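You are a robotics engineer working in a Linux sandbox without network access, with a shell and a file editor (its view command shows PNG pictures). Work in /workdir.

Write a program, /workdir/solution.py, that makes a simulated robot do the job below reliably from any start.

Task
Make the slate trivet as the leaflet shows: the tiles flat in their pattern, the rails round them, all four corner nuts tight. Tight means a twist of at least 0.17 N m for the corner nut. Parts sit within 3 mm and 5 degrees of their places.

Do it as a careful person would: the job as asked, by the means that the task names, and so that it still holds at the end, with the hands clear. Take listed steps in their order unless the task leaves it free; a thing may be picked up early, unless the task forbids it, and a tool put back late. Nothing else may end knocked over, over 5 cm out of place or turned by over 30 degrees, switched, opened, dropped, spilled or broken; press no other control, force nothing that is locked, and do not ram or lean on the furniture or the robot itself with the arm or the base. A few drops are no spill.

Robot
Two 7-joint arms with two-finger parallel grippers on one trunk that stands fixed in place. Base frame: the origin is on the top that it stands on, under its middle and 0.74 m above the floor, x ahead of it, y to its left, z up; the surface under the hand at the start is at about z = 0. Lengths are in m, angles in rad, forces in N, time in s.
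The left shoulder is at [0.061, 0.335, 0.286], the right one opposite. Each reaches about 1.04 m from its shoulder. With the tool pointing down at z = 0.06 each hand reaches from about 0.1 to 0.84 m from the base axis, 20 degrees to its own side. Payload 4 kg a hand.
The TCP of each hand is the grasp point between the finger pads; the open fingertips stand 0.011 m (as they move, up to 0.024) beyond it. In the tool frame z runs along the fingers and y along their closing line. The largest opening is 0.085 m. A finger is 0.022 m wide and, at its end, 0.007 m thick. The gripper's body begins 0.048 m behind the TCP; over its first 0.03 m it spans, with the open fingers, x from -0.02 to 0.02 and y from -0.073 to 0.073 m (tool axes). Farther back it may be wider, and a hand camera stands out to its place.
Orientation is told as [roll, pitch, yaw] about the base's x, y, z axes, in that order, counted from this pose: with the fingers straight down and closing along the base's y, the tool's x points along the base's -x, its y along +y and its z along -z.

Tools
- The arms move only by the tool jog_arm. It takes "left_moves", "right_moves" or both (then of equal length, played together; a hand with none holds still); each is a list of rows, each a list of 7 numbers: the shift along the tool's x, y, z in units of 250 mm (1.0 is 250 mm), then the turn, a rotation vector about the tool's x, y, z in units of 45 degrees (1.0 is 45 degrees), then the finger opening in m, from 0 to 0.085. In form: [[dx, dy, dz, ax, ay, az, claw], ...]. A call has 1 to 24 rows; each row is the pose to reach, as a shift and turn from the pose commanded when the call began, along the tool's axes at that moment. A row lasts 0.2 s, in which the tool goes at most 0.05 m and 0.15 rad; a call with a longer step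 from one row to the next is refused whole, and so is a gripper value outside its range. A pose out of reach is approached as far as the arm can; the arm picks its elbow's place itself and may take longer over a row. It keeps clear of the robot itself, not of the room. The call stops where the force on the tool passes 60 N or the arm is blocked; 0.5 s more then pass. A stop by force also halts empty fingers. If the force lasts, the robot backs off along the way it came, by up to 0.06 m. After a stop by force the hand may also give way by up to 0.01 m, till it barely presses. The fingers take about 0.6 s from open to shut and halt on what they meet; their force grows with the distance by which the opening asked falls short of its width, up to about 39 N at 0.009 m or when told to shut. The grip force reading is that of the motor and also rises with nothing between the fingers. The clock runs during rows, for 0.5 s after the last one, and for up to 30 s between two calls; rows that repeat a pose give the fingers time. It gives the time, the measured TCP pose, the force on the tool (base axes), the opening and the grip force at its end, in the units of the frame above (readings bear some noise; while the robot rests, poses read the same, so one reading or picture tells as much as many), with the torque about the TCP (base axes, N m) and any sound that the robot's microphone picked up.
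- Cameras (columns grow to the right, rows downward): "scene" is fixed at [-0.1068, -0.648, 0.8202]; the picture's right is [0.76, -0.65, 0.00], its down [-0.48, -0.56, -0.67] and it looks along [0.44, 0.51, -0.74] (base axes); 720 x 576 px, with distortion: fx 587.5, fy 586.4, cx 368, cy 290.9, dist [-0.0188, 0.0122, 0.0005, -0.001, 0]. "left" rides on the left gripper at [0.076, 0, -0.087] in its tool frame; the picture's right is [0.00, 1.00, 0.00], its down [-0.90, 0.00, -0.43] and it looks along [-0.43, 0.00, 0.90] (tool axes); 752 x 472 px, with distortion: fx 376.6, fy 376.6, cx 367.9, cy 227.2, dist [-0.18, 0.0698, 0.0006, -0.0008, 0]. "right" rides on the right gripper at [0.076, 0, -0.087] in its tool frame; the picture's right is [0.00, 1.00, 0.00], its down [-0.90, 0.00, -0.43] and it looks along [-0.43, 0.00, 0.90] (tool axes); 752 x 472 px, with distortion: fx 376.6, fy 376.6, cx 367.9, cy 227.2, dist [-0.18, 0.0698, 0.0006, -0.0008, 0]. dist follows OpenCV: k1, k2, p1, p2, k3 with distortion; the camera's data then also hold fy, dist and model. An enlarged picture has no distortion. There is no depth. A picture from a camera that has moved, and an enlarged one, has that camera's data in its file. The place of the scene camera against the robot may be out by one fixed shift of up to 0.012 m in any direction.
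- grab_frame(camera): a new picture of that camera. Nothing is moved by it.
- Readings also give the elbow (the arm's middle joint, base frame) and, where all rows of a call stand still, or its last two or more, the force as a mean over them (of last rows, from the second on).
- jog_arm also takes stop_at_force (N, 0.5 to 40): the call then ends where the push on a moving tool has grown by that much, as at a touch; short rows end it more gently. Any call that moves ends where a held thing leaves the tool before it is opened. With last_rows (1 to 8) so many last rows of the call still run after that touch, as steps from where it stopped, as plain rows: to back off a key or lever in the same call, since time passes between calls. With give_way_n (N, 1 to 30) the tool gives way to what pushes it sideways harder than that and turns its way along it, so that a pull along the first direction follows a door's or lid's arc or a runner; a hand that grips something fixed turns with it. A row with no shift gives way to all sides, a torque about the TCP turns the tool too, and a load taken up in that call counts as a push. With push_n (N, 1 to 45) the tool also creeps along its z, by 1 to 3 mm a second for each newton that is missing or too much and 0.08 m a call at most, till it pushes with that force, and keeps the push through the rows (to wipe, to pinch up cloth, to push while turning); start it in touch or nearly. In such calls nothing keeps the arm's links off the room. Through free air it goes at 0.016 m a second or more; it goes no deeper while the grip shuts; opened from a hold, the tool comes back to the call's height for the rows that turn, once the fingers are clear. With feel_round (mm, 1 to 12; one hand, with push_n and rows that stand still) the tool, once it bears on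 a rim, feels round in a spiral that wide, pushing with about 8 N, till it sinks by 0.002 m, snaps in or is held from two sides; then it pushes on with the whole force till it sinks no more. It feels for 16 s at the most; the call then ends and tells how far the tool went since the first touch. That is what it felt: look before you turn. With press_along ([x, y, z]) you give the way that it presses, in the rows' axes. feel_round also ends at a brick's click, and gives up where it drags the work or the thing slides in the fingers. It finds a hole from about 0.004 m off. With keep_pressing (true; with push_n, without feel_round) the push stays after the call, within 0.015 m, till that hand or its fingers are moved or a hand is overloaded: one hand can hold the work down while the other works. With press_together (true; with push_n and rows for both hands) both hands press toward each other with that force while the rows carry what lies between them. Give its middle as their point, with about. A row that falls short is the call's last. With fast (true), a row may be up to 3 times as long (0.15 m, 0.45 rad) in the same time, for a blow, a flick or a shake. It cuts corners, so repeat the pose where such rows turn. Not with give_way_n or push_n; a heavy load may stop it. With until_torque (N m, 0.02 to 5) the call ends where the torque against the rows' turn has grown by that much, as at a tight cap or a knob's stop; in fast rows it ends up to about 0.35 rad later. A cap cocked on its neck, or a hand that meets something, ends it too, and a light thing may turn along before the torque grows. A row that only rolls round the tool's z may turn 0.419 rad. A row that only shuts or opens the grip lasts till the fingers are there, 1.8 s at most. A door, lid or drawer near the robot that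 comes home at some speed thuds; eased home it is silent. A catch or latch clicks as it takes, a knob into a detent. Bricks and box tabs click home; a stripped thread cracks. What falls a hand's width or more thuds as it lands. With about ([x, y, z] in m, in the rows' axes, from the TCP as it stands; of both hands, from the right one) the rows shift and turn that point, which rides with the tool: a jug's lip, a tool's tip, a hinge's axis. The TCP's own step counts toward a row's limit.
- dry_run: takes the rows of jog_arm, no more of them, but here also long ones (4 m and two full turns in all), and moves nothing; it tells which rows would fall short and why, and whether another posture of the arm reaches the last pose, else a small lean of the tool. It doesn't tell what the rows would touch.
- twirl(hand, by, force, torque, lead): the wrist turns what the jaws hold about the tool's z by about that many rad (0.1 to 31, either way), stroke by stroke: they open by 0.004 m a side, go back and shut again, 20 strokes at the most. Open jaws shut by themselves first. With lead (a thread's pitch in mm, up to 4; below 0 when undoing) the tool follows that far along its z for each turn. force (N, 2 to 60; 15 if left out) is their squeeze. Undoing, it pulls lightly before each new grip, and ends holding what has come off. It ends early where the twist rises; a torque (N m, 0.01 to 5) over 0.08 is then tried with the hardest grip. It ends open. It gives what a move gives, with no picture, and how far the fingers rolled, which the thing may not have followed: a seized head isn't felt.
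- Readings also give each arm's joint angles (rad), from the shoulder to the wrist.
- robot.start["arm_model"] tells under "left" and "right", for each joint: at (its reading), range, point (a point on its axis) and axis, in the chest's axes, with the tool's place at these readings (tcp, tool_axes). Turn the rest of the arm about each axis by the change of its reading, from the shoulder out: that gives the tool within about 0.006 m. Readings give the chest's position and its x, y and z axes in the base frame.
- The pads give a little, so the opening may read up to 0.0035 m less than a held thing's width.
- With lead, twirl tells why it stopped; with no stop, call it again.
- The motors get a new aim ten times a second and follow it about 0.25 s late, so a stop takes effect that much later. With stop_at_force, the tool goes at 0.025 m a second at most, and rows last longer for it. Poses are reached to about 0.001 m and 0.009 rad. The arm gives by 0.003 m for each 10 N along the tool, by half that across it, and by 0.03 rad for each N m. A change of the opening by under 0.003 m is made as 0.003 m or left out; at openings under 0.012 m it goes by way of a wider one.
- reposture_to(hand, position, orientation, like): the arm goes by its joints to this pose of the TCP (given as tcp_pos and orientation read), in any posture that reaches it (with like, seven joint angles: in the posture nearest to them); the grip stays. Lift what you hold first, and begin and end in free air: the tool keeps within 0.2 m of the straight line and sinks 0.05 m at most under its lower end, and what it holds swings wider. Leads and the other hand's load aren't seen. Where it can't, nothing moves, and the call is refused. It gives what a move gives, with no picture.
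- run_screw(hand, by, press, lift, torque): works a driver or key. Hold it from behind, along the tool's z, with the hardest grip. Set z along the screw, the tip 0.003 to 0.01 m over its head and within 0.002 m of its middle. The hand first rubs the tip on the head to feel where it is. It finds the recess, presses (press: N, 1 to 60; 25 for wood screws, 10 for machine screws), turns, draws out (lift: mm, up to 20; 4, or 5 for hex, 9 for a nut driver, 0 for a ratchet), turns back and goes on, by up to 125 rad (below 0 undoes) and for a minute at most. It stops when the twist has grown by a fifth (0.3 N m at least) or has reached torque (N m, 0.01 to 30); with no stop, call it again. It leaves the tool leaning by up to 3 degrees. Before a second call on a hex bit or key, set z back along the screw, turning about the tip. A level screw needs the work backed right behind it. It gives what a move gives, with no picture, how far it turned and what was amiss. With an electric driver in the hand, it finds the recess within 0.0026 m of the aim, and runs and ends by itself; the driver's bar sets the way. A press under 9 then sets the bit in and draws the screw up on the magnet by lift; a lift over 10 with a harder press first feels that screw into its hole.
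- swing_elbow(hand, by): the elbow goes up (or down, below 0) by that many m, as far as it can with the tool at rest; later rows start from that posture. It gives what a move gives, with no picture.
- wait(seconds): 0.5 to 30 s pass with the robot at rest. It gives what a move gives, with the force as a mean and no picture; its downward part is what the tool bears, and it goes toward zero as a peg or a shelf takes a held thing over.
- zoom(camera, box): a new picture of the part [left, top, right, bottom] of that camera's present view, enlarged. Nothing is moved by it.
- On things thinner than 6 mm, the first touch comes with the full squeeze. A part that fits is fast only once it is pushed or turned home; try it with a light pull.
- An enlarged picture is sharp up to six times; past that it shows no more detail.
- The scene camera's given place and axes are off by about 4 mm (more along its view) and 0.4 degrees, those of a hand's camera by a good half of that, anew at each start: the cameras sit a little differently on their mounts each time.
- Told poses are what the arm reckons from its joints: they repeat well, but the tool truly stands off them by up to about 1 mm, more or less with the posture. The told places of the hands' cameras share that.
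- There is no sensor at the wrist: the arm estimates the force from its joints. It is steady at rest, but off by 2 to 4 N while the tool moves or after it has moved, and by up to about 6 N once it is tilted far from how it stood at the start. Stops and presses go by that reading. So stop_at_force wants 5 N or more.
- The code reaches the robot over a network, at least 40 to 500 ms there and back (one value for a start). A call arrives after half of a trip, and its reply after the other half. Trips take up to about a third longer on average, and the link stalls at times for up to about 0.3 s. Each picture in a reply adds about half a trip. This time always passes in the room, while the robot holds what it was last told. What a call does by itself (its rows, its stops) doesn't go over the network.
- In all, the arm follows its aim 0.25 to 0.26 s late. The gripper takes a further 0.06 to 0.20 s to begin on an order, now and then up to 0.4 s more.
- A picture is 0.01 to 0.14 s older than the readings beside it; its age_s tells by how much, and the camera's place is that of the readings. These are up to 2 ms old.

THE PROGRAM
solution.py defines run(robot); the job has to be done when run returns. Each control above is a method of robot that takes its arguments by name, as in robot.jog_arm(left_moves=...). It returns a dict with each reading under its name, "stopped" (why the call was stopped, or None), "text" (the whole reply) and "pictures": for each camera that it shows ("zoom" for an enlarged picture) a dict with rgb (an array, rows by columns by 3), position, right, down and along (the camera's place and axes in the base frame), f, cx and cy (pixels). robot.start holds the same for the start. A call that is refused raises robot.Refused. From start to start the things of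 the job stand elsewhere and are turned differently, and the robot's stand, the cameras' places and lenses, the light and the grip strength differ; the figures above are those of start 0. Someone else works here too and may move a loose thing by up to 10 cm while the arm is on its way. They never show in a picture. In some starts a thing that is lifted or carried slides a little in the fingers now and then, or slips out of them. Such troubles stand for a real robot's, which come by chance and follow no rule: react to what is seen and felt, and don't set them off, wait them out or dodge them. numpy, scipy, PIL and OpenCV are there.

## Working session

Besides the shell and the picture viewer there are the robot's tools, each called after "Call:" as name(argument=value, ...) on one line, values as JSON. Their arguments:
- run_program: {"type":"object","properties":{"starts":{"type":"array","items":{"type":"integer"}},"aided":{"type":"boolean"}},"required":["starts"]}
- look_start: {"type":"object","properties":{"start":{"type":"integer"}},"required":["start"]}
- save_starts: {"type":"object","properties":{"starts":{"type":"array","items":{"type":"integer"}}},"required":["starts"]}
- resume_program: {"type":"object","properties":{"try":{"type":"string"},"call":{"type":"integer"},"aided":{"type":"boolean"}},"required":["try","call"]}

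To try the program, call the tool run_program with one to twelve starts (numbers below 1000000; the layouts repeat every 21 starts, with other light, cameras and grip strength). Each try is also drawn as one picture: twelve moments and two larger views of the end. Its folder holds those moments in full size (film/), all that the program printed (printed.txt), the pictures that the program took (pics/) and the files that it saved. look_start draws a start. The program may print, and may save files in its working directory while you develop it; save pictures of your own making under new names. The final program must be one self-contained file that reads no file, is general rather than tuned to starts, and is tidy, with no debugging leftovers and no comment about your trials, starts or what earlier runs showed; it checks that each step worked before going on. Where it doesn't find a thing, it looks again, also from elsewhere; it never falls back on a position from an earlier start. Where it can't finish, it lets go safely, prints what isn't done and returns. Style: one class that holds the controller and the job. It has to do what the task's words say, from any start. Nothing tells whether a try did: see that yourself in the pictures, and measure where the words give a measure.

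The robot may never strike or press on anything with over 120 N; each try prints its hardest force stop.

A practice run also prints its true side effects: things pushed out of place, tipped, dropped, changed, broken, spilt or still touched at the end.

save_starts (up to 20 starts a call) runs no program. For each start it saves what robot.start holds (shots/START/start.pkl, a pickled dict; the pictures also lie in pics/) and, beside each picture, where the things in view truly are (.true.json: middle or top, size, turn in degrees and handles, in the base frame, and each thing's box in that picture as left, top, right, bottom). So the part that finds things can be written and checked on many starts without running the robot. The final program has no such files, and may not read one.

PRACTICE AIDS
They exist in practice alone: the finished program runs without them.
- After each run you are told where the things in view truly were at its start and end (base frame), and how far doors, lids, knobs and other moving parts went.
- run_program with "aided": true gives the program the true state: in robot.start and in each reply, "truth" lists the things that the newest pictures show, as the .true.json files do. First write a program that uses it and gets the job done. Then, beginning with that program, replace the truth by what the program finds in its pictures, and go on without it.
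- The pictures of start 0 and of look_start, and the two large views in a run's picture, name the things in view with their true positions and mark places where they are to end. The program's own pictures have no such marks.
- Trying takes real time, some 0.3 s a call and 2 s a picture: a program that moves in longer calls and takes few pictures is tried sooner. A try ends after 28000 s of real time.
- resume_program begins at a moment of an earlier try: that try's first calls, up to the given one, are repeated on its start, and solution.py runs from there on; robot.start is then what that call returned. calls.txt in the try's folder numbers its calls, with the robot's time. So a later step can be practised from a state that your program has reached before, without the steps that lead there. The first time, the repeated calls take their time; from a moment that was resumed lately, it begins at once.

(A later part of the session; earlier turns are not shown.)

```bash
cd /workdir; sed -n 1,500p src/e_job.py
```

```text
# ---------------------------------------------------------------- the controller and the job

LOOK_HEIGHT, SURVEY_HEIGHT, PRESS_DEPTH = 0.07, 0.28, 0.0016
SNUG_TORQUE, FIRM_TORQUE = 0.19, 0.27
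TABLE = prism(rectangle(-3, 3, -3, 3), -1, 0)


class TrivetMaker:
    """Finds the kit on the table and puts it together in the leaflet's order.

    Whatever goes wrong on the way raises RuntimeError; the job then takes stock and goes on from what it sees.
    """

    def __init__(self, robot):
        self.robot, self.readings = robot, dict(robot.start)
        self.arms = [make_arm(hand, robot.start) for hand in HANDS]
        self.stand = stand_balls([arm.shoulder for arm in self.arms])
        self.steps = leaflet_steps()
        self.seats = [seat for step in self.steps for seat in step]
        self.board = self.leaflet = self.wall = self.active = self.lost = None
        self.board_in_doubt = self.inspected = False
        self.loose, self.table_points = [], [arm.shoulder[:2] for arm in self.arms]
        self.dice = np.random.default_rng(0)
        for arm in self.arms:
            arm.aim = self.tool(arm)

    def say(self, text):
        print(f"{self.readings['clock']:7.1f} s  {text}")

    # ------------------------------------------------------------ controls

    def call(self, control, **arguments):
        reply = getattr(self.robot, control)(**arguments)
        self.readings.update(reply)
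        return reply

    def read(self, arm, name):
        return np.array(self.readings[f"{arm.hand}_{name}"], float)

    def tool(self, arm):
        turn = Rotation.from_euler("xyz", self.read(arm, "orientation")).as_matrix()
        return stacked(turn, self.read(arm, "tcp_pos")) @ TOOL_DOWN

    def station(self, arm):
        station, wrist = stations_of(arm, self.tool(arm)), arm.sign * self.read(arm, "joint angles")[6]
        station[ROLL] = wrist + wrap(station[ROLL] - wrist)
        return station

    def other(self, arm):
        return self.arms[arm is self.arms[0]]

    def reckon(self, arm):
        """Keep track of the pose last commanded, from which rows count; the tool stands within a small step of it."""
        error = unscrew(inverse(arm.aim) @ self.tool(arm))
        arm.aim = arm.aim @ screw(error * np.where(np.abs(error) > np.repeat([0.001, 0.009], 3), 1, 0.25))

    def jog(self, arm, rows, **options):
        """Play rows of shifts, turns and openings; tells whether the hand stopped at a touch."""
        moves = np.round(np.array(rows) / [*ROW_UNITS, 1], 6).tolist()
        stopped = self.call("jog_arm", **{f"{arm.hand}_moves": moves}, **options)["stopped"]
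        arm.aim = arm.aim @ screw(rows[-1][:6])
        self.reckon(arm)
        self.feel_load(arm)
        if stopped and not options:
            arm.mishaps.append(self.station(arm))
            raise RuntimeError(f"the {arm.hand} hand was stopped: {stopped}")
        return bool(stopped)

    def feel_load(self, arm):
        if arm.load and self.read(arm, "opening") < KINDS[arm.load.name].width - 0.006:
            self.lost = Item(name=arm.load.name, frame=self.tool(arm) @ inverse(arm.load.grip))
            arm.load = None
            raise RuntimeError(f"the {self.lost.name} slipped out of the {arm.hand} hand")

    def play(self, arm, path, **options):
        """Go through tool poses; tells whether the hand stopped at a touch."""
        for first in range(0, len(path), MOST_ROWS):
            back, poses = inverse(arm.aim), path[first:first + MOST_ROWS]
            if self.jog(arm, [[*unscrew(back @ frame), arm.claw] for frame in poses], **options):
                return True
            if np.abs(shortfall(self.tool(arm), poses[-1]) / np.repeat([0.012, 0.04], 3)).max() > 1:
                arm.mishaps.append(stations_of(arm, poses[-1]))
                raise RuntimeError(f"the {arm.hand} hand fell short of its aim")
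        return False

    def line(self, start, goal, step=ROW_SHIFT):
        change = unscrew(inverse(start) @ goal)
        count = 1 + int(max(np.linalg.norm(change[:3]) / step, np.linalg.norm(change[3:]) / ROW_TURN))
        return [start @ screw(change * k / count) for k in range(1, count + 1)]

    def move(self, arm, goal):
        self.play(arm, self.line(arm.aim, goal))

    def lift(self, arm, by):
        self.move(arm, raised(arm.aim, by))

    def lower(self, arm, height, force=8):
        """Go straight down slowly till the TCP is at this height; tells whether something was touched on the way."""
        return self.play(arm, self.line(arm.aim, raised(arm.aim, height - arm.aim[2, 3]), 0.005), stop_at_force=force)

    def settle(self, arm, goal, within, turned):
        """Go to a pose near by. The arm moves in small steps, so it comes at the pose anew till the readings agree."""
        self.move(arm, goal)
        for _ in range(5):
            missing = shortfall(self.tool(arm), goal)
            if np.hypot(*missing[:2]) < within and abs(missing[5]) < turned:
                break
            side = self.dice.uniform(0, TURN)
            self.play(arm, [pose(0.003 * np.cos(side), 0.003 * np.sin(side), 0.002) @ goal @ pose(yaw=0.03), goal])

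    def set_claw(self, arm, opening):
        arm.claw = min(WIDE_OPEN, float(opening))
        self.jog(arm, [[0, 0, 0, 0, 0, 0, arm.claw]])

    # ------------------------------------------------------------ getting about

    def cover(self, arm):
        """Balls that cover the hand and what it holds, in tool axes."""
        hand = hand_balls(min(WIDE_OPEN, max(arm.claw, self.read(arm, "opening"))))
        return np.vstack([hand, load_balls(arm.load.name, arm.load.grip)]) if arm.load else hand

    def balls(self, arm):
        return arm_balls(arm, self.read(arm, "joint angles"), self.cover(arm))

    def clearance(self, balls, others=None):
        """How far each set of balls stays from the leaflet, the wall, the stand and other balls."""
        room = [outside(placed(solid, frame), balls[..., :3]) - balls[..., 3]
                for solid, frame in ((LEAFLET, self.leaflet), (WALL, self.wall))]
        room += [ball_gaps(balls, self.stand) - 0.008]
        room += [] if others is None else [ball_gaps(balls, others) - 0.02]
        return np.min(room, 0).min(-1)

    def effort(self, arm, tools, opening):
        """How awkward each of a stack of tool poses is for an arm; infinite where it can't take the pose."""
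        flat = tools.reshape(-1, 4, 4)
        stations, costs = stations_of(arm, flat), np.full(len(flat), np.inf)
        near = (np.abs(stations[:, REACH] - 0.45) < 0.28) & (np.abs(stations[:, ROLL]) < 3.0)
        if near.any():
            stations = stations[near]
            angles = postures(arm, stations)
            balls = arm_balls(arm, angles, hand_balls(min(opening, WIDE_OPEN)))
            room, bulk = self.clearance(balls), balls[:, balls[0, :, 3] > 0.015]
            studs = np.c_[carry(self.board, [stud.corners[8:].mean(0) for stud in STUDS]), np.zeros(4)]
            good = reaches(arm, angles, flat[near], 0.025) & (room > 0.005)
            good &= (lowest(bulk) > 0.018) & (ball_gaps(bulk, studs).min(-1) > 0.003)
            excess = np.c_[0.04 - room, np.hypot(*stations[:, OUTWARD:].T), np.abs(stations[:, ROLL]) - 2.2,
                           0.8 - angles[:, 3], angles[:, 3] - 2.3, 0.2 - angles[:, 5]]
            cost = excess.clip(0) @ (200, 10, 4, 6, 12, 4)
            for mishap in arm.mishaps:
                cost += 8 * (way_length(mishap, stations) < 0.4)
            costs[near] = np.where(good, cost, np.inf)
        return costs.reshape(tools.shape[:-2])

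    def approach_cost(self, arm, tools):
        return way_length(self.station(arm), stations_of(arm, tools)) + 5 * (arm is not self.active)

    def route(self, arm, end, others=None):
        """Tool poses that lead to a station clear of everything, and the balls that they sweep; None if there are none."""
        local, start, angles = self.cover(arm), self.station(arm), self.read(arm, "joint angles")
        lifted = np.array([start, end])
        for station, tool in zip(lifted, tools_at(arm, lifted)):
            station[HEIGHT] += max(0, TRAVEL_HEIGHT - (carry(tool, local[:, :3])[:, 2] - local[:, 3]).min())
        for attempt in range(120):
            mix = np.sort(self.dice.uniform(-0.3, 1.3, (2, 6)), 0).clip(0, 1) if attempt > 3 else np.outer((0.2, 0.8), np.ones(6))
            vias = lifted[0] + mix * (lifted[1] - lifted[0])
            vias[:, HEIGHT] += (0, 0.04, 0.1, 0.2)[attempt % 4]
            vias += self.dice.normal(size=(2, 6)) * (0.3, 0.1, 0, 0.6, 0.15, 0.15) * min(1, max(0, attempt - 3) / 30)
            corners = [start, lifted[0], *(vias if attempt else []), lifted[1], end]
            legs = [leg(arm, a, b) for a, b in zip(corners, corners[1:])]
            path = tools_at(arm, np.vstack([start, *legs]))
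            joints = follow(arm, angles, path)
            balls = arm_balls(arm, joints, local)
            room, aloft = self.clearance(balls, others), balls[len(legs[0]):len(path) - len(legs[-1])]
            if (reaches(arm, joints, path, -0.01)[1:].all() and lowest(aloft).min() > TRAVEL_HEIGHT - 0.006
                    and room[-1] > 0 and room.min() > min(0.025, room[0], room[-1]) - 0.003):
                return Item(path=path[1:], balls=balls)
        return None

    def travel(self, arm, goal, opening=None):
        """Take a hand to a tool pose anywhere, with the other arm out of its way."""
        self.active, arm.claw = arm, arm.claw if opening is None else min(WIDE_OPEN, opening)
        if not arm.load:
            self.straighten(arm)
        route = self.route(arm, stations_of(arm, goal))
        if route is None:
            arm.mishaps.append(stations_of(arm, goal))
            raise RuntimeError(f"the {arm.hand} hand has no clear way")
        self.make_way(self.other(arm), route.balls.reshape(-1, 4))
        self.play(arm, route.path)

    def make_way(self, arm, swept):
        """Park an idle arm clear of the balls that the other will sweep."""
        if ball_gaps(self.balls(arm), swept).min() > 0.05:
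            return
        self.straighten(arm)
        here = self.station(arm)
        parks = np.array([(bearing, reach, height, np.clip(here[ROLL], -2, 2), 0, 0) for bearing in np.arange(-1.5, 1.6, 0.25)
                          for reach in (0.28, 0.4) for height in (0.15, 0.27, 0.38)])
        balls = arm_balls(arm, postures(arm, parks), self.cover(arm))
        room, over_board = ball_gaps(balls, swept).min(-1), ball_gaps(balls, np.c_[self.board[None, :3, 3], 0.2]).min(-1)
        cost = self.effort(arm, tools_at(arm, parks), WIDE_OPEN) + way_length(here, parks)
        cost += 60 * (0.2 - room).clip(0) + 20 * (0.2 - over_board).clip(0) + np.where(room > 0.025, 0, np.inf)
        for index in np.argsort(cost)[:min(4, np.isfinite(cost).sum())]:
            if room[index] < ball_gaps(self.balls(arm), swept).min() + 0.01:
                return
            route = self.route(arm, parks[index], self.balls(self.other(arm)))
            if route:
                self.play(arm, route.path)
                return
        raise RuntimeError(f"the {arm.hand} arm can't get out of the way")

    def straighten(self, arm, allowed=0.55):
        """Bring an empty arm back to its elbow-up posture if it has strayed from that."""
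        if np.abs(postures(arm, self.station(arm)[None])[0] - self.read(arm, "joint angles")).max() < allowed:
            return
        if self.station(arm)[HEIGHT] < 0.13:
            self.lift(arm, 0.14 - self.station(arm)[HEIGHT])
        here, angles = self.station(arm), self.read(arm, "joint angles")
        ends = here + self.dice.normal(size=(150, 6)) * (0.3, 0.08, 0.05, 0.3, 0, 0)
        ends = ends.clip((-1.5, 0.3, 0.16, -2.6, 0, 0), (1.5, 0.62, 0.38, 2.6, 0, 0))
        goals = postures(arm, ends)
        balls = arm_balls(arm, np.linspace(angles, goals, 20), self.cover(arm))
        room = self.clearance(balls, self.balls(self.other(arm)))
        good = (room.min(0) > np.minimum(0.02, room[0] - 0.003)) & (lowest(balls).min(0) > TRAVEL_HEIGHT)
        cost = np.abs(goals - angles).max(1) + 30 * (0.06 - room.min(0)).clip(0) + np.where(good, 0, np.inf)
        cost += self.effort(arm, tools_at(arm, ends), WIDE_OPEN) / 5
        if np.isfinite(cost.min()):
            tool = tools_at(arm, ends[cost.argmin()])
            self.call("reposture_to", hand=arm.hand, position=tool[:3, 3].tolist(), like=goals[cost.argmin()].tolist(),
                      orientation=Rotation.from_matrix((tool @ TOOL_DOWN)[:3, :3]).as_euler("xyz").tolist())
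            self.reckon(arm)

    # ------------------------------------------------------------ looking

    def view_of(self, picture, arm=None):
        """A picture of an arm's camera, or of the scene camera, with what the robot itself hides marked."""
        view = make_view(picture)
        view.told, view.trust = view.frame, 1.0 if arm else 0.15
        block_balls(view, np.vstack([self.balls(other) for other in self.arms if other is not arm]))
        if arm:
            view.frame = view.told @ arm.mount
            block_fingers(view, self.tool(arm), min(WIDE_OPEN, self.read(arm, "opening")))
        view.tint = table_tint(view)
        if arm:
            arm.tint = view.tint if arm.tint is None else arm.tint
            view.tint[1:] = arm.tint[1:]
        return view

    def look(self, arm):
        return self.view_of(self.call("grab_frame", camera=arm.hand)["pictures"][arm.hand], arm)

    def laid_parts(self):
        return [seat for seat in self.seats if seat.laid is not None]

    def assembly(self):
        """The board with all that has been laid on it, as one model."""
        model = joined([(BOARD, np.eye(4))] + [(KINDS[seat.name].shape, seat.laid) for seat in self.laid_parts()])
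        model.solids += STUDS
        return model

    def clutter(self, but=None):
        """The solids of everything on the table but one part."""
        return ([body(part.name, part.frame) for part in self.loose if part is not but]
                + [body(seat.name, self.board @ seat.laid) for seat in self.laid_parts() if seat is not but]
                + [placed(solid, self.board) for solid in [BOARD.body, *STUDS]])

    def on_board(self, part):
        return outside(prism(BOARD.outline, -1, 1), carry(inverse(self.board), part.frame[:3, 3])) < 0

    def wanted(self, name):
        """How many parts of a kind must be lying about."""
        return (sum(seat.name == name and seat.laid is None for seat in self.seats)
                - sum(arm.load.name == name for arm in self.arms if arm.load))

    def known(self, name):
        return [part for part in self.loose if part.name == name]

    def forget(self, *parts):
        self.loose = [other for other in self.loose if not any(other is part for part in parts)]

    def locate_board(self, view, blockers=(), guesses=None):
        """Measure the board anew; what lies on it goes along."""
        model, snug, results = self.assembly(), (0.0015, 0.0015, 0.001, 0.003, 0.003, 0.008), []
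        blockers = [*blockers, placed(LEAFLET, self.leaflet)]
        for guess in guesses or [levelled(self.board, BOARD_HEIGHT)]:
            results.append(fit(view, model, guess, snug, blockers))
            if results[-1].share < 0.6:
                rough = fit(view, model, guess, (0.008, 0.008, 0, 0, 0, 0.05), blockers)
                results.append(fit(view, model, rough.frame, snug, blockers))
        best = max(results, key=lambda result: result.share * (result.seen > 30))
        self.board_in_doubt = best.share < 0.55 or best.seen <= 30
        if self.board_in_doubt:
            raise RuntimeError("the board isn't where it was")
        for part in filter(self.on_board, self.loose):
            part.frame = best.frame @ inverse(self.board) @ part.frame
        self.board = best.frame

    def spot(self, view, part, guesses=()):
        """Measure a part where it is thought to lie; tells whether it is there."""
        sort, blockers, results = KINDS[part.name], self.clutter(part), []
        lever = np.abs(sort.shape.outline).max() if sort.period else np.inf
        for reach, guess in itertools.product((0.0015, 0.005), [part.frame, *guesses]):
            along = reach * (2 if part.name.endswith("rail") else 1)
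            result = fit(view, sort.shape, guess, (along, reach, 0.0003, 0, 0, 0.6 * reach / lever), blockers)
            results.append((result.share * (result.whole > 0.3) * (hue_fit(view, part.name, result.frame) > 0.4), result.frame))
            if results[-1][0] > 0.85:
                break
        share, frame = max(results, key=lambda result: result[0])
        if share > 0.62:
            part.frame, part.distance = frame, np.linalg.norm(frame[:3, 3] - view.frame[:3, 3])
        return share > 0.62

    def notice(self, view, middle, radius):
        """Note the parts that a picture shows lying on the table round a point."""
        view = Item(**{**vars(view), "blocked": view.blocked.copy()})
        block_balls(view, self.stand)
        block_out(view, placed(LEAFLET, self.leaflet).corners, 2)
        block_out(view, carry(self.board, prism(BOARD.outline, -0.012, 0).corners))
        found = find_parts(view, [name for name in KINDS if self.wanted(name)], middle, radius)
        found = [part for part in found if outside(placed(WALL, self.wall), part.frame[:3, 3]) > 0 and not self.on_board(part)]
        for part in found:
            part.distance = np.linalg.norm(part.frame[:3, 3] - view.frame[:3, 3])
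            self.table_points.append(part.frame[:2, 3])
            same = next((old for old in self.known(part.name) if apart(old, part) < 0.015), None)
            if same is None:
                self.forget(*[old for old in self.loose if overlap(old, part)])
                unseen = [old for old in self.known(part.name) if all(apart(old, new) > 0.015 for new in found)]
                if unseen and len(self.known(part.name)) >= self.wanted(part.name):
                    self.forget(min(unseen, key=lambda old: apart(old, part)))
                self.loose.append(part)
            elif part.distance < same.distance or apart(same, part) > 0.003:
                same.frame, same.distance = nearest_turn(part.name, part.frame, same.frame), part.distance

    def lookouts(self, cells, height):
        """Poses from which a hand can survey the table, each with the cells that it would see."""
        stations = np.array([(bearing, reach, height, roll, 0, 0) for bearing in np.arange(-1.6, 1.7, 0.32)
                             for reach in (0.3, 0.43, 0.56, 0.68) for roll in (-2.3, -1.2, 0, 1.2, 2.3)])
        out = []
        for arm in self.arms:
            tools, view = tools_at(arm, stations), arm.blank
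            for tool, cost in zip(tools, self.effort(arm, tools, WIDE_OPEN)):
                if np.isfinite(cost) and np.linalg.norm(tool[:2, 3] - self.board[:2, 3]) < 0.6:
                    seen = self.shows(Item(**{**vars(view), "frame": tool @ view.frame}), cells)
                    out.append(Item(arm=arm, tool=tool, cost=cost, seen=seen))
        return out

    def shows(self, view, cells):
        eye = view.frame[:3, 3]
        return (in_sight(view, project(view, cells), 25) & (unit(eye - cells)[:, 2] > 0.6)
                & ~hides(placed(LEAFLET, self.leaflet), cells, eye))

    def survey(self, names, around, spread, most_views, height=SURVEY_HEIGHT):
        """Look over the table, most of all round a point, till all parts of these kinds are known."""
        cells = level_grid(0.75, 0.03) + self.board[:3, 3] * (1, 1, 0)
        cells = cells[(outside(placed(WALL, self.wall), cells) > 0.01) & (cells[:, 0] > -0.06)]
        weights = np.exp(-(np.linalg.norm(cells[:, :2] - around, axis=1) / spread) ** 4) + 0.003
        lookouts = self.lookouts(cells, height)
        for _ in range(min(most_views, len(lookouts))):
            if all(len(self.known(name)) >= self.wanted(name) for name in names):
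                return
            gains = [weights @ out.seen / (10 + out.cost + self.approach_cost(out.arm, out.tool)) for out in lookouts]
            best = lookouts.pop(int(np.argmax(gains * self.dice.uniform(0.9, 1, len(gains)))))
            self.travel(best.arm, best.tool, WIDE_OPEN)
            view = self.look(best.arm)
            self.notice(view, view.frame[:2, 3] + 0.12 * view.frame[:2, 2], 1.7 * height)
            block_balls(view, self.stand)
            weights[self.shows(view, cells)] *= 0.25

    # ------------------------------------------------------------ getting to know the place

    def find_room(self):
        """Find the board, the leaflet and the wall."""
        pictures = self.robot.start["pictures"]
        views = [self.view_of(pictures[arm.hand], arm) for arm in self.arms]
        for arm, view in zip(self.arms, views):
            arm.blank = Item(frame=inverse(self.tool(arm)) @ view.frame, blocked=0 * view.blocked, focal=view.focal,
                             centre=view.centre, dist=view.dist)
            block_fingers(arm.blank, np.eye(4), WIDE_OPEN)
        views.append(self.view_of(pictures["scene"]))
        for attempt in range(4):
            for view in views:
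                block_balls(view, self.stand)
            self.board = find_board(views)
            self.leaflet = None if self.board is None else find_leaflet(views, self.board)
            if self.leaflet is not None:
                break
            if attempt == 3:
                raise RuntimeError("the board and its leaflet can't be found")
            for arm in self.arms:
                self.move(arm, raised(self.tool(arm), 0.02) @ pose(yaw=0.7 * np.sign(self.station(arm)[ROLL])))
                views.append(self.look(arm))
        for view in views:
            block_out(view, placed(LEAFLET, self.leaflet).corners, 4)
        self.wall = find_wall(views, self.leaflet)
        if self.wall is None:
            self.wall = self.leaflet @ pose(y=STAND_DEPTH)
        self.table_points += list(carry(self.board, BOARD.body.corners)[:, :2])

    def calibrate(self, arm):
        """Find how a hand's camera truly sits, from the lines on the board seen from several sides."""
        tools = np.array([[pose(*self.board[:2, 3], z, yaw) @ pose(x=0.15 * z) @ TOOL_DOWN for z in (0.1, 0.17)]
                          for yaw in np.arange(0, TURN, TURN / 24)])
        costs, rolls = self.effort(arm, tools, WIDE_OPEN).max(1), stations_of(arm, tools[:, 0])[:, ROLL]
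        order = [k for k in np.argsort(-rolls * np.sign(self.station(arm)[ROLL])) if costs[k] < costs.min() + 3]
        if not order:
            raise RuntimeError(f"the {arm.hand} hand can't get over the board")
        seen = []
        for count, k in enumerate(np.linspace(0, len(order) - 1, 4).round().astype(int)):
            self.travel(arm, tools[order[k], 1 - count % 2], WIDE_OPEN)
            view = self.look(arm)
            result = fit(view, BOARD, levelled(self.board, BOARD_HEIGHT), (0.005, 0.005, 0.003, 0.01, 0.01, 0.02))
            self.board_in_doubt = result.share < 0.5
            if self.board_in_doubt:
                raise RuntimeError("the board isn't where it was")
            result.good &= result.edges[:, 13] == LINE
            seen.append((view, result))
        spread, start = np.r_[np.repeat([0.003, 0.006], 3), 0.01, 0.01, 0.05], levelled(self.board, BOARD_HEIGHT)

        def misfit(change):
            for view, _ in seen:
                view.frame = view.told @ screw(change[:6])
            board = start @ pose(change[6], change[7], 0, change[8])
            return np.concatenate([misses(view, result, board) for view, result in seen] + [change / spread])

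        solution = least_squares(misfit, np.zeros(9), x_scale=spread, loss="soft_l1")
        if np.percentile(np.abs(misfit(solution.x)), 90) > 1.0:
            raise RuntimeError(f"the views of the {arm.hand} camera disagree")
        arm.mount, self.board = screw(solution.x[:6]), start @ pose(*solution.x[6:8], 0, solution.x[8])
        for view, _ in seen:
            self.notice(view, self.board[:2, 3], 0.3)
        return [view for view, _ in seen]

    def overlook(self, height):
        """Take a hand to where its camera sees all of the board."""
        arm = next((arm for arm in self.arms if arm.load), None)
        tools = np.array([pose(*self.board[:2, 3], height, heading(self.board) + yaw) @ pose(x=0.02) @ TOOL_DOWN
                          for yaw in np.add.outer((-np.pi / 2, np.pi / 2), np.linspace(-3, 3, 7) * height).ravel()])
        arm, index = self.easiest([arm] if arm else self.arms, tools[None], WIDE_OPEN, 3)
        self.travel(arm, tools[index], None if arm.load else WIDE_OPEN)
        return arm

    def find_board_again(self):
        """Look for the board round where it was, from well above."""
        arm = self.overlook(0.24)
        view = self.look(arm)
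        plan = chart(view, BOARD_HEIGHT, self.board[:2, 3], 0.32, 0.004)
        evidence = np.where(plan.seen, 1 - likeness("table", plan.tones), 0.5)
        guesses = [raised(guess, BOARD_HEIGHT) for guess in best_places(plan, evidence, BOARD, np.pi, 0.014, 0.25)[:3]]
        guesses = [nearest_turn("long rail", guess, self.board) for guess in guesses] + [levelled(self.board, BOARD_HEIGHT)]
        self.locate_board(view, self.load_solids(arm), guesses)

    # ------------------------------------------------------------ planning

    def easiest(self, arms, tools, opening, whim=0.0):
        """The arm, and the index along the stack's second axis, for which all tool poses along its first are easiest."""
        costs = np.array([self.effort(arm, tools, opening).max(0) + self.approach_cost(arm, tools[0]) for arm in arms])
        if not np.isfinite(costs.min()):
            raise RuntimeError("no hand can get there")
        k, index = np.unravel_index((costs + whim * self.dice.random(costs.shape)).argmin(), costs.shape)
        return arms[k], index

    def handling(self, arm, name, frames, ways):
        """The effort of holding a part at each of these poses in each way and turn, and the tool's poses."""
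        tools = np.array(frames)[:, None, None] @ ways
        return self.effort(arm, np.stack([tools, raised(tools, LOOK_HEIGHT)]), KINDS[name].width + 0.016).max(0), tools

    def finger_room(self, part, grip):
        """How far each finger can stand off a part on the way down to it; 0 if they don't fit."""
        others, tool, width = self.clutter(part) + [TABLE], part.frame @ grip, KINDS[part.name].width
        return next((room for room in (0.008, 0.005, 0.003) if gaps(
            finger_solids(tool, width + 2 * room) + finger_solids(tool, width), others)[0] > 0.0018), 0)

    def landing(self, seat, grip):
        """Where, in board axes, to set a part down for a seat; None if there is no room.

        A tile lands where the fingers have room, and from where it can be slid to its seat.
        """
        if not seat.name.endswith("tile"):
            return seat.frame
        others = [placed(solid, inverse(self.board)) for solid in self.clutter()]
        tile = body(seat.name, raised(seat.frame, 0.002))
        solids, best = [tile] + finger_solids(seat.frame @ grip, KINDS[seat.name].width + 0.007), np.zeros(3)
        for reach, step in ((0.052, 0.002), (0.002, 0.0002)):
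            shifts = best + level_grid(reach, step)
            shifts = shifts[outside(prism(BOARD.outline, -1, 1), seat.frame[:3, 3] + shifts) < -0.018]
            room = gaps(solids, others, shifts)
            shifts, room = shifts[room > -0.0008], room[room > -0.0008]
            free = free_ways(tile, others, shifts) if len(shifts) else []
            if not np.any(free):
                return None
            choice = np.argmax(np.minimum(room, 0.0025) - 0.015 * np.linalg.norm(shifts, axis=1) - ~free)
            best = shifts[choice]
        return pose(*best) @ seat.frame if room[choice] > 0.0003 else None

    def spots(self, name, seats):
        """Free places on the table, each with the effort of taking a part from there to a seat."""
        points = self.dice.uniform((0.1, -0.7, 0), (0.8, 0.7, 0), (500, 3))
        points = points[Delaunay(self.table_points).find_simplex(points[:, :2]) >= 0]
        others = self.clutter() + [placed(LEAFLET, self.leaflet), placed(WALL, self.wall)]
        frames = []
```

```bash
cd /workdir; sed -n 500,1000p src/e_job.py
```

```text
        frames = []
        for yaw in self.dice.uniform(0, TURN, 8):
            free = points[gaps([body(name, pose(yaw=yaw))], others, points) > 0.03]
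            frames += [pose(*point, yaw) for point in self.dice.permutation(free)[:10]]
        frames = [frame for frame in frames if self.clearance(load_balls(name, inverse(frame))) > 0.03]
        if not frames:
            raise RuntimeError("there is no free place on the table")
        ways, onward = ways_to_hold(name, KINDS[name].tilt), np.inf
        for arm in self.arms:
            taking = self.handling(arm, name, frames, ways)[0].min(2)
            giving = self.handling(arm, name, [self.board @ seat.frame for seat in seats], ways)[0].min((0, 2))
            onward = np.minimum(onward, (taking + giving).min(1))
        return frames, onward

    def plan_pick(self, parts, seats, by_way_of_table=False):
        """The arm, part and grip with which a part gets most easily to a seat, or to a free place; None if none does."""
        name, options = parts[0].name, []
        ways = ways_to_hold(name, 0.8 if by_way_of_table else KINDS[name].tilt)
        targets, onward = self.spots(name, seats) if by_way_of_table else ([self.board @ seat.frame for seat in seats], [0])
        for arm in self.arms:
            taking, starts = self.handling(arm, name, [part.frame for part in parts], ways)
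            if np.isfinite(taking).any():
                giving, ends = self.handling(arm, name, targets, ways)
                between = way_length(stations_of(arm, starts)[:, None, :, :, None], stations_of(arm, ends)[:, :, None])
                costs = ((taking + self.approach_cost(arm, starts))[:, None, :, :, None] + between
                         + (giving + np.reshape(onward, (-1, 1, 1)))[:, :, None])
                options += [(costs[index], arm, index) for index in zip(*np.nonzero(np.isfinite(costs)))]
        rooms, landings, plans = {}, {}, []
        for cost, arm, (part, target, way, first, second) in sorted(options, key=lambda option: option[0]):
            if plans and cost > min(plan.cost for plan in plans):
                break
            if (part, way, first) not in rooms:
                rooms[part, way, first] = self.finger_room(parts[part], ways[way, first])
            if rooms[part, way, first] and (target, way, second) not in landings:
                landings[target, way, second] = by_way_of_table or self.landing(seats[target], ways[way, second]) is not None
            if rooms[part, way, first] and landings[target, way, second]:
                plans.append(Item(cost=cost + 800 * (0.008 - rooms[part, way, first]), arm=arm, part=parts[part],
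                                  grip=ways[way, first], relay=by_way_of_table))
        return min(plans, key=lambda plan: plan.cost, default=None)

    def better_place(self, part):
        """The shift that makes a part easier to take: away from what crowds it, and into easy reach."""
        shifts, others, name = level_grid(0.12, 0.008), self.clutter(part), part.name
        places, size = part.frame[:3, 3] + shifts, np.abs(KINDS[name].shape.outline).max()
        usable = free_ways(body(name, raised(part.frame, 0.002)), others, shifts)
        if self.on_board(part):
            usable &= outside(prism(BOARD.outline, -1, 1), carry(inverse(self.board), places)) < -0.018
        else:
            hull = Delaunay([*self.table_points, *(places[len(places) // 2, :2] + circle(0, 0, 0.03, 6))])
            usable &= hull.find_simplex(places[:, :2]) >= 0
        crowding = np.mean([(0.008 - gaps(finger_solids(part.frame @ grip, KINDS[name].width), others, shifts)).clip(0)
                            for grip in ways_to_hold(name, 0).reshape(-1, 4, 4)], 0)
        remote = np.min([(np.abs(np.linalg.norm((places - arm.shoulder)[:, :2], axis=1) - 0.48) - 0.16).clip(0)
                         for arm in self.arms], 0)
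        hemmed = (0.05 - self.clearance(np.c_[places, np.full(len(places), size)][:, None])).clip(0)
        cost = 10 * crowding + remote + hemmed + 0.1 * np.linalg.norm(shifts, axis=1) + np.where(usable, 0, np.inf)
        cost[len(cost) // 2] = np.inf
        if not np.isfinite(cost.min()):
            raise RuntimeError(f"the {name} can be neither taken nor slid")
        return shifts[cost.argmin()]

    def plan_touch(self, part, shift):
        """The arm, its pose for dragging a part by the top, and its pose for looking at the part, both in part axes."""
        sort, options = KINDS[part.name], []
        for x, y in sort.touches:
            point = carry(part.frame, (x, y, sort.shape.top))
            stances = [(heading(self.tool(arm)) + np.pi + turn, 0.0) for arm in self.arms for turn in np.arange(0, TURN, TURN / 8)]
            stances += [(np.arctan2(*(arm.shoulder - point)[1::-1]) + turn, tilt) for arm in self.arms
                        for turn in (0, -0.4, 0.4) for tilt in (-0.7, -0.4, 0.5, 0.85, 1.0, 1.15)]
            for yaw, tilt in stances:
                tips = tilted(tilt) @ pose(FINGER_HALF * np.sign(tilt), 0, -tip_length(DRAG_OPENING))
                options.append([pose(*point, yaw) @ tips, pose(*point, yaw) @ pose(0.035, 0, 0.04) @ tips])
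        options = np.array(options).swapaxes(0, 1)
        arm, index = self.easiest(self.arms, np.concatenate([options, pose(*shift) @ options]), DRAG_OPENING)
        return arm, *(inverse(part.frame) @ options[:, index])

    # ------------------------------------------------------------ handling parts

    def find_near(self, arm, part, guesses=()):
        """Look at a loose part from close by, and at what lies round it; tells whether it is where it was."""
        view, before = self.look(arm), part.frame
        if self.on_board(part):
            self.locate_board(view, [body(part.name, part.frame)])
        else:
            self.notice(view, before[:2, 3], 0.12)
        if not any(part is other for other in self.loose):
            return False
        if not self.spot(view, part, guesses):
            self.forget(part)
            self.lost = part
            raise RuntimeError(f"the {part.name} isn't where it was")
        return np.abs(shortfall(part.frame, before) / np.repeat([0.012, 0.15], 3)).max() < 1

    def pick(self, plan):
        arm, part, width = plan.arm, plan.part, KINDS[plan.part.name].width
        self.travel(arm, raised(part.frame @ plan.grip, LOOK_HEIGHT), width + 0.03)
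        room = self.find_near(arm, part) and self.finger_room(part, plan.grip)
        if not room:
            return
        goal, arm.claw = part.frame @ plan.grip, min(WIDE_OPEN, width + 2 * room)
        self.settle(arm, raised(goal, 0.022), room / 5, 0.02)
        if self.lower(arm, goal[2, 3]) and self.tool(arm)[2, 3] > goal[2, 3] + 0.003:
            raise RuntimeError(f"the fingers met something on the way down to the {part.name}")
        grip = inverse(part.frame) @ self.tool(arm)
        self.set_claw(arm, 0)
        if not -0.004 < self.read(arm, "opening") - width < 0.0025:
            self.set_claw(arm, width + 2 * room)
            raise RuntimeError(f"the fingers did not close on the {part.name} as they should")
        grip = plan.grip @ pose(*(inverse(plan.grip) @ grip)[:3, 3] * (1, 0, 1))
        arm.load = Item(name=part.name, grip=grip, relay=plan.relay, tries=0)
        self.forget(part)

    def load_solids(self, arm):
        return [body(arm.load.name, self.tool(arm) @ inverse(arm.load.grip))] if arm.load else []

    def check_load(self, arm, view):
        """Measure how a held part sits in the fingers: it may have slid."""
        load, tool = arm.load, self.tool(arm)
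        model, spin = joined([(KINDS[load.name].shape, inverse(load.grip))]), float(KINDS[load.name].period > 0)
        snug = (0.0015, 0.0005, 0.001, 0.002, 0.006, 0.003 * spin)
        best = fit(view, model, tool, snug)
        for reach, slid in ((0.003, 0), (0.006, 0), (0.012, 0), (0.004, 0.012), (0.004, -0.012), (0.004, 0.024), (0.004, -0.024)):
            if best.share < 0.88:
                rough = fit(view, model, tool @ pose(x=slid), (reach, 0.0007, 0.7 * reach, 0.004, 15 * reach, 0.01 * spin))
                result = fit(view, model, rough.frame, snug)
                best = result if result.share > best.share + 0.08 else best
        if best.share < 0.6:
            raise RuntimeError(f"it can't be seen how the {load.name} sits in the fingers")
        load.grip = load.grip @ inverse(best.frame) @ tool

    def release(self, arm, frame):
        """Let go of a part, lift the hand and look where the part has come to lie."""
        part = loose_part(arm.load.name, frame)
        arm.load, self.inspected = None, False
        self.loose.append(part)
        self.set_claw(arm, self.read(arm, "opening") + 0.007)
        self.lift(arm, LOOK_HEIGHT)
        self.find_near(arm, part)

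    def deliver(self, arm, due):
        """Take a held part to a seat if it is due and that can be done, or else to a free place on the table."""
        load, sort = arm.load, KINDS[arm.load.name]
        seats = [seat for seat in self.seats if seat.name == load.name and seat.laid is None]
        load.tries += 1
        ways = np.array([[pose(yaw=turn) @ load.grip for turn in np.arange(0, TURN - 0.01, sort.period or TURN / 10)]])
        if due and not load.relay and load.tries <= 4:
            costs, tools = self.handling(arm, load.name, [self.board @ seat.frame for seat in seats], ways)
            costs = (costs + self.approach_cost(arm, tools))[:, 0]
            for index in np.argsort(costs, axis=None)[:np.isfinite(costs).sum()]:
                seat, turn = np.unravel_index(index, costs.shape)
                target = self.landing(seats[seat], ways[0, turn])
                if target is not None:
                    load.grip = ways[0, turn]
                    return self.lay(arm, seats[seat], target)
        frames, onward = self.spots(load.name, seats)
        costs, tools = self.handling(arm, load.name, frames, ways)
        costs = (costs + self.approach_cost(arm, tools))[:, 0] + np.minimum(onward, 100)[:, None]
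        if not np.isfinite(costs.min()):
            raise RuntimeError(f"there is no place to put the {load.name} down")
        spot, turn = np.unravel_index(costs.argmin(), costs.shape)
        load.grip = ways[0, turn]
        return self.put_down(arm, frames[spot])

    def put_down(self, arm, frame):
        goal = frame @ arm.load.grip
        self.travel(arm, raised(goal, LOOK_HEIGHT))
        self.notice(self.look(arm), frame[:2, 3], 0.15)
        if gaps([body(arm.load.name, frame)], self.clutter())[0] < 0.02:
            raise RuntimeError("the place on the table isn't free")
        self.move(arm, raised(goal, 0.03))
        self.lower(arm, goal[2, 3] - 0.001, 7)
        self.release(arm, frame)

    def lay(self, arm, seat, target):
        """Set a held part down on the board."""
        load, sort, tile = arm.load, KINDS[seat.name], seat.name.endswith("tile")
        self.travel(arm, raised(self.board @ target, TRAVEL_HEIGHT + 0.002 - BOARD_HEIGHT - target[2, 3]) @ load.grip)
        view = self.look(arm)
        self.check_load(arm, view)
        self.locate_board(view, self.load_solids(arm))
        target = self.landing(seat, load.grip)
        if target is None:
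            raise RuntimeError(f"there is no room to set the {seat.name} down")
        dither = self.dice.normal(size=3) * (0.0005, 0.0005, 0.003) * (load.tries > 1)
        goal = self.board @ target @ pose(dither[0], dither[1], 0, dither[2]) @ load.grip
        clear = (RAIL_HEIGHT if tile else STUD_HEIGHT) + 0.005 - target[2, 3]
        self.settle(arm, raised(goal, clear), 0.0005 if tile else 0.00035, 0.007 if tile else 0.004 if sort.period else 0.1)
        self.lower(arm, goal[2, 3] + sort.release - 0.002 * (seat.name == "nut"), 8 if sort.period else 6)
        if seat.name == "nut" and 0.003 < self.tool(arm)[2, 3] - goal[2, 3] - sort.release < 0.011:
            self.jog(arm, [[0, 0, 0, 0, 0, 0, arm.claw]] * 2, push_n=8, feel_round=2)
        short = self.tool(arm)[2, 3] - goal[2, 3] - sort.release
        if short > 0.003:
            self.move(arm, raised(goal, clear))
            if seat.name == "short rail" and short < TILE_HEIGHT and load.tries > 1:
                for other in self.laid_parts():
                    if KINDS[other.name] is END_KIND and other.frame[0, 3] * seat.frame[0, 3] > 0:
                        self.reopen(other)
            raise RuntimeError(f"the {seat.name} stopped {1000 * short:.0f} mm above its place")
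        self.release(arm, raised(self.board @ target, sort.release * (seat.name == "nut")))

    def reopen(self, seat):
        """Count a laid part as loose again."""
        self.loose.append(loose_part(seat.name, self.board @ seat.laid))
        seat.laid, seat.done = None, False

    def look_closely(self, part):
        arm, _, lookout = self.plan_touch(part, np.zeros(3))
        self.travel(arm, part.frame @ lookout, DRAG_OPENING)
        return self.find_near(arm, part)

    def shove(self, arm, path, goal):
        """Go along a level path against a light load, and make up for what the arm yields."""
        self.inspected = False
        self.play(arm, path)
        for _ in range(2):
            missing = shortfall(self.tool(arm), goal)[:2]
            if np.hypot(*missing) > 0.0006:
                self.move(arm, pose(*missing) @ arm.aim)

    def drag(self, part, shift):
        """Slide a part by pressing the fingertips on its top."""
        arm, touch, lookout = self.plan_touch(part, shift)
        part.slides += 1
        touch = part.frame @ touch
        self.travel(arm, raised(touch, 0.008), DRAG_OPENING)
        if not self.lower(arm, touch[2, 3] - 0.005, 6) or abs(self.tool(arm)[2, 3] - touch[2, 3]) > 0.004:
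            self.move(arm, raised(touch, 0.04))
            self.find_near(arm, part)
            raise RuntimeError(f"the top of the {part.name} isn't felt where it should be")
        start = raised(arm.aim, -PRESS_DEPTH)
        self.shove(arm, [start] + self.line(start, pose(*shift) @ start, 0.008), pose(*shift) @ self.tool(arm))
        before, part.frame = part.frame, pose(*shift) @ part.frame
        above = raised(arm.aim, 0.025)
        self.play(arm, [above] + self.line(above, part.frame @ lookout))
        self.find_near(arm, part, [pose(*share * shift) @ before for share in (0.75, 0.5, 0.25, 0)])

    def push_home(self, part, seat):
        """Push an end tile in by its outer side, with both fingers, so that it comes to lie square."""
        outward = self.board @ pose(yaw=np.pi * (seat.frame[0, 3] < 0))
        corners = carry(inverse(outward) @ part.frame, END.body.corners)
        x, y = np.abs(seat.frame[0, 3]), seat.frame[1, 3] * np.sign(seat.frame[0, 3])
        first = pose(corners[:, 0].max() + FINGER_HALF + 0.004, corners[:, 1].mean(), 0.004)
        last = pose(x + END_HALF_X + FINGER_HALF - 0.0003 * min(part.slides + 1, 4), y + 0.0007 * (y > 0), 0.004)
        tips = TOOL_DOWN @ pose(z=-tip_length(PUSH_OPENING))
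        options = np.array([[outward @ place @ tips for place in (first @ turn, last @ turn, pose(x, y, 0.06) @ turn @ pose(0.035))]
                            for turn in (pose(), pose(yaw=np.pi))]).swapaxes(0, 1)
        arm, index = self.easiest(self.arms, options, PUSH_OPENING)
        start, goal, lookout = options[:, index]
        part.slides += 1
        self.travel(arm, raised(start, RAIL_HEIGHT + 0.002), PUSH_OPENING)
        if self.lower(arm, start[2, 3]) and self.tool(arm)[2, 3] > start[2, 3] + 0.003:
            raise RuntimeError(f"the fingers met something on the way down beside the {part.name}")
        self.shove(arm, self.line(arm.aim, goal, 0.005), goal)
        before, part.frame = part.frame, nearest_turn(part.name, self.board @ seat.frame, part.frame)
        clear = pose(*0.004 * outward[:2, 0]) @ arm.aim
        self.play(arm, [clear, raised(clear, 0.03)] + self.line(raised(clear, 0.03), lookout))
        self.find_near(arm, part, [before])

    def misplacement(self, part, seat):
        """A part's pose on the board, the shifts and turns that it lacks, and how far it juts into a short rail's way."""
        local = nearest_turn(part.name, inverse(self.board) @ part.frame, seat.frame)
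        jut = np.abs(carry(local, KINDS[part.name].shape.body.corners)[:, 0]).max() - FIELD_X + 0.0005
        return local, shortfall(local, seat.frame), jut

    def slide_to_seat(self, part, seat):
        """Count a part as laid if it is on its seat, or slide it there; tells whether either could be done."""
        (local, missing, jut), tile = self.misplacement(part, seat), part.name.endswith("tile")
        distance, height = np.hypot(*missing[:2]), -missing[2] - THREAD_LENGTH / 2 * (part.name == "nut")
        end_tile = KINDS[part.name] is END_KIND
        if abs(height) > (0.005 if part.name == "nut" else 0.002) or np.abs(missing[3:]).max() > (0.1 if end_tile else 0.06):
            return False
        unsquared = end_tile and part.slides < 5 and (jut > 0 or not part.slides or abs(missing[5]) > 0.04)
        if not unsquared and abs(missing[5]) < 0.06 and distance < (min(0.0009 + 0.0003 * part.slides, 0.0019) if tile else 0.0025):
            seat.laid, seat.done = pose(*local[:2, 3], seat.frame[2, 3], heading(local)), part.name != "nut"
            self.forget(part)
            self.say(f"{part.name} laid, {1000 * distance:.1f} mm and {np.degrees(abs(missing[5])):.1f} degrees off")
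            return True
        shift = (self.board[:3, :3] @ missing[:3]) * (1, 1, 0)
        course = body(part.name, raised(self.board @ seat.frame, 0.002))
        if not tile or part.slides > 7 or distance > 0.07:
            return False
        if distance > 0.004 and not free_ways(course, self.clutter(part), -0.85 * shift[None])[0]:
            return False
        if unsquared and abs(missing[1]) < 0.002 + 0.3 * abs(missing[0]):
            self.push_home(part, seat)
        else:
            self.drag(part, shift)
        return True

    def inspect(self):
        """Look at the whole assembly from above; tiles that don't seem to be on their seats have to be seen to again."""
        arm = self.overlook(0.14)
        view = self.look(arm)
        self.locate_board(view)
        for seat in self.laid_parts():
            if seat.name.endswith("tile"):
                result = fit(view, top_face(KINDS[seat.name].shape), self.board @ seat.laid,
                             (0.0015, 0.0015, 0.0002, 0, 0, 0.03), self.clutter(seat))
                local, missing, jut = self.misplacement(loose_part(seat.name, result.frame), seat)
                found = result.share > 0.6 and hue_fit(view, seat.name, result.frame) > 0.4
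                seat.laid = levelled(local, 0) if found else seat.laid
                if not found or np.hypot(*missing[:2]) > 0.002 or abs(missing[5]) > 0.06 or jut > 0.0005:
                    self.say(f"the {seat.name} needs a closer look")
                    self.reopen(seat)
        self.inspected = True

    def stroke_range(self, seat):
        """The arm, and the rolls between which it can turn a nut without coming near anything."""
        options, middle = [], (self.board @ seat.frame)[:3, 3] + (0, 0, NUT_COLLAR + tip_length(KINDS["nut"].width))
        for arm in self.arms:
            stations = np.tile(stations_of(arm, pose(*middle) @ TOOL_DOWN), (27, 1))
            stations[:, ROLL] = np.linspace(-2.6, 2.6, 27)
            tools = tools_at(arm, stations)
            costs = self.effort(arm, np.stack([tools, raised(tools, 0.04)]), 0.036).max(0)
            for low, high in itertools.combinations(range(27), 2):
                if 4 <= high - low <= 20:
                    cost = costs[low:high + 1].max() + 150 / (high - low) + 5 * (arm is not self.active)
                    options.append((cost, arm, stations[high], 0.2 * (high - low)))
        cost, arm, station, span = min(options, key=lambda option: option[0])
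        if not np.isfinite(cost):
            raise RuntimeError("no hand can turn this nut")
        return arm, station, span

    def nut_height(self, arm, seat):
        """Look at a nut on its stud: where the stud is, and how far the nut stands above the rail."""
        view = self.look(arm)
        self.locate_board(view, [body("nut", raised(self.board @ seat.frame, rise)) for rise in (0, THREAD_LENGTH)])
        results = [fit(view, NUT, raised(self.board @ seat.frame, rise), (0.0003, 0.0003, 0.002, 0, 0, 0)) for rise in (0, 0.003, 0.006)]
        best = max(results, key=lambda result: result.share)
        if best.share < 0.5:
            seat.laid, self.lost = None, Item(name="nut", frame=self.board @ seat.frame)
            raise RuntimeError("the nut isn't on its stud")
        return best.frame[:3, 3], (inverse(self.board @ seat.frame) @ best.frame)[2, 3]

    def twirl(self, arm, start, by, torque):
        """Turn a nut by one stroke from a station; tells whether the twist rose to this torque."""
        shift, back = (inverse(arm.aim) @ tools_at(arm, start))[:3, 3], self.station(arm)[ROLL] - start[ROLL]
        self.jog(arm, [[*shift, 0, 0, roll, arm.claw] for roll in np.linspace(0, back, 1 + int(np.ceil(abs(back) / ROW_ROLL)))])
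        stopped = self.call("twirl", hand=arm.hand, by=by, torque=torque, force=40, lead=1000 * THREAD_PITCH)["stopped"]
        self.reckon(arm)
        if self.read(arm, "opening") < KINDS["nut"].width:
            raise RuntimeError("the fingers lost the nut")
        return "torque asked" in str(stopped)

    def tighten(self, seat):
        """Run a nut down its stud, then tighten it by torque."""
        arm, start, span = self.stroke_range(seat)
        tool = tools_at(arm, start)
        self.travel(arm, raised(tool, 0.04), KINDS["nut"].width + 0.011)
        self.make_way(self.other(arm), np.c_[tool[None, :3, 3] + (0, 0, 0.11), 0.13])
        tool[:2, 3] = self.nut_height(arm, seat)[0][:2]
        self.settle(arm, raised(tool, 0.02), 0.0005, 0.1)
        if self.lower(arm, tool[2, 3]) and self.tool(arm)[2, 3] > tool[2, 3] + 0.003:
            raise RuntimeError("the fingers met something on the way down to the nut")
        start, felt = stations_of(arm, tool), False
        for _ in range(2 + int(1.3 * THREAD_LENGTH / THREAD_PITCH * TURN / span)):
            # A weak grip slips before the firm torque is reached; the snug one then confirms that the nut stands.
            felt = self.twirl(arm, start, span, SNUG_TORQUE) and any(
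                self.twirl(arm, start, 0.8, torque) for torque in (FIRM_TORQUE, SNUG_TORQUE))
            if felt:
                break
        self.lift(arm, 0.04)
        height = self.nut_height(arm, seat)[1]
        seat.rounds += 1
        seat.done = (felt or seat.rounds > 1) and height < THREAD_LENGTH / 2
        if not seat.done:
            raise RuntimeError(f"the nut isn't tight yet ({1000 * height:.1f} mm above the rail)")
        self.say("nut tight" if felt else "nut as tight as the hardest grip gets it")

    # ------------------------------------------------------------ the job

    def advance(self):
        """Do the next thing that the leaflet asks for."""
        seats = next(filter(None, ([seat for seat in step if not seat.done] for step in self.steps)), [])
        name = seats[0].name if seats else None
        if self.board_in_doubt:
            return self.find_board_again()
        for arm in self.arms:
            if arm.load:
                return self.deliver(arm, arm.load.name == name)
        if self.lost:
            lost, self.lost = self.lost, None
            return self.survey([lost.name], lost.frame[:2, 3], 0.15, 4, 0.2)
        for seat in seats:
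            if seat.laid is not None:
                return self.tighten(seat)
        parts = list(filter(self.on_board, self.known(name)))
        if name in ("short rail", None) and not parts and not self.inspected:
            return self.inspect()
        for part in parts:
            if part.distance == np.inf:
                return self.look_closely(part)
        for part, seat in sorted(itertools.product(parts, seats), key=lambda pair: np.hypot(*self.misplacement(*pair)[1][:2])):
            if self.slide_to_seat(part, seat):
                return None
        if not self.known(name):
            self.survey([name], self.board[:2, 3], 0.55, 10)
            if not self.known(name):
                raise RuntimeError(f"no {name} can be found")
        parts = parts or self.known(name)
        plan = self.plan_pick(parts, seats) or self.plan_pick(parts, seats, True)
        if plan:
            return self.pick(plan)
        part = parts[self.dice.integers(len(parts))]
        shift = self.better_place(part)
        if self.look_closely(part):
            self.drag(part, shift)
        return None

    def progress(self):
        """How many parts are done, and one more once all of them have been inspected."""
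        done = [seat.done for seat in self.seats]
        return sum(done) + (all(done) and self.inspected)

    def take_stock(self):
        """After a mishap: lift the hands clear, and open those that hold nothing."""
        self.call("wait", seconds=0.5)
        for arm in self.arms:
            if not arm.load and self.read(arm, "grip_force") > 5:
                self.set_claw(arm, self.read(arm, "opening") + 0.008)
            rise = TRAVEL_HEIGHT - lowest(self.balls(arm))
            if rise > 0.005:
                self.lift(arm, rise)
            if not arm.load:
                self.straighten(arm, 0.35)

    def persist(self, action, finished, most_mishaps=12):
        """Repeat an action till it has got somewhere, taking stock after each mishap."""
        mishaps, shaken = 0, False
        for _ in range(60):
            if finished():
                return
            try:
                if shaken:
                    shaken = False
                    self.take_stock()
                action()
            except (RuntimeError, self.robot.Refused) as mishap:
                self.say(mishap)
                mishaps, shaken = mishaps + 1, True
                if mishaps > most_mishaps:
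                    break
        raise RuntimeError("too much has gone wrong with this step")

    def prepare(self):
        """Calibrate the cameras, make sure of the leaflet's place and find the parts."""
        views = {}

        def next_camera():
            if self.board_in_doubt:
                self.find_board_again()
            arm = next(arm for arm in self.arms if arm.hand not in views)
            views[arm.hand] = self.calibrate(arm)

        self.persist(next_camera, lambda: len(views) == len(self.arms))
        leaflet, support = fit_together(sum(views.values(), []), PAGE, self.leaflet, (0.005, 0.002, 0.004, 0.008, 0.02, 0.01),
                                        PAGE_MOUNTING)
        self.leaflet = leaflet if support > 40 else self.leaflet
        surveys = []
        self.persist(lambda: surveys.append(self.survey(KINDS, self.board[:2, 3], 0.55, 8)), lambda: surveys)

    def finish(self):
        """Leave the hands empty and clear of the work."""
        self.take_stock()
        for arm in self.arms:
            if arm.load:
                self.deliver(arm, False)
            if lowest(self.balls(arm)) < 0.12:
                self.lift(arm, 0.07)

    def work(self):
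        try:
            self.find_room()
            self.prepare()
            for count in range(len(self.seats) + 1):
                self.persist(self.advance, lambda: self.progress() > count)
        except (RuntimeError, self.robot.Refused) as reason:
            self.say(f"giving up: {reason}")
        try:
            self.finish()
        except (RuntimeError, self.robot.Refused) as reason:
            self.say(f"the hands could not be cleared: {reason}")
        undone = [seat.name for seat in self.seats if not seat.done]
        self.say(f"not done: {', '.join(undone)}" if undone else "the trivet is finished")


def run(robot):
    TrivetMaker(robot).work()
```

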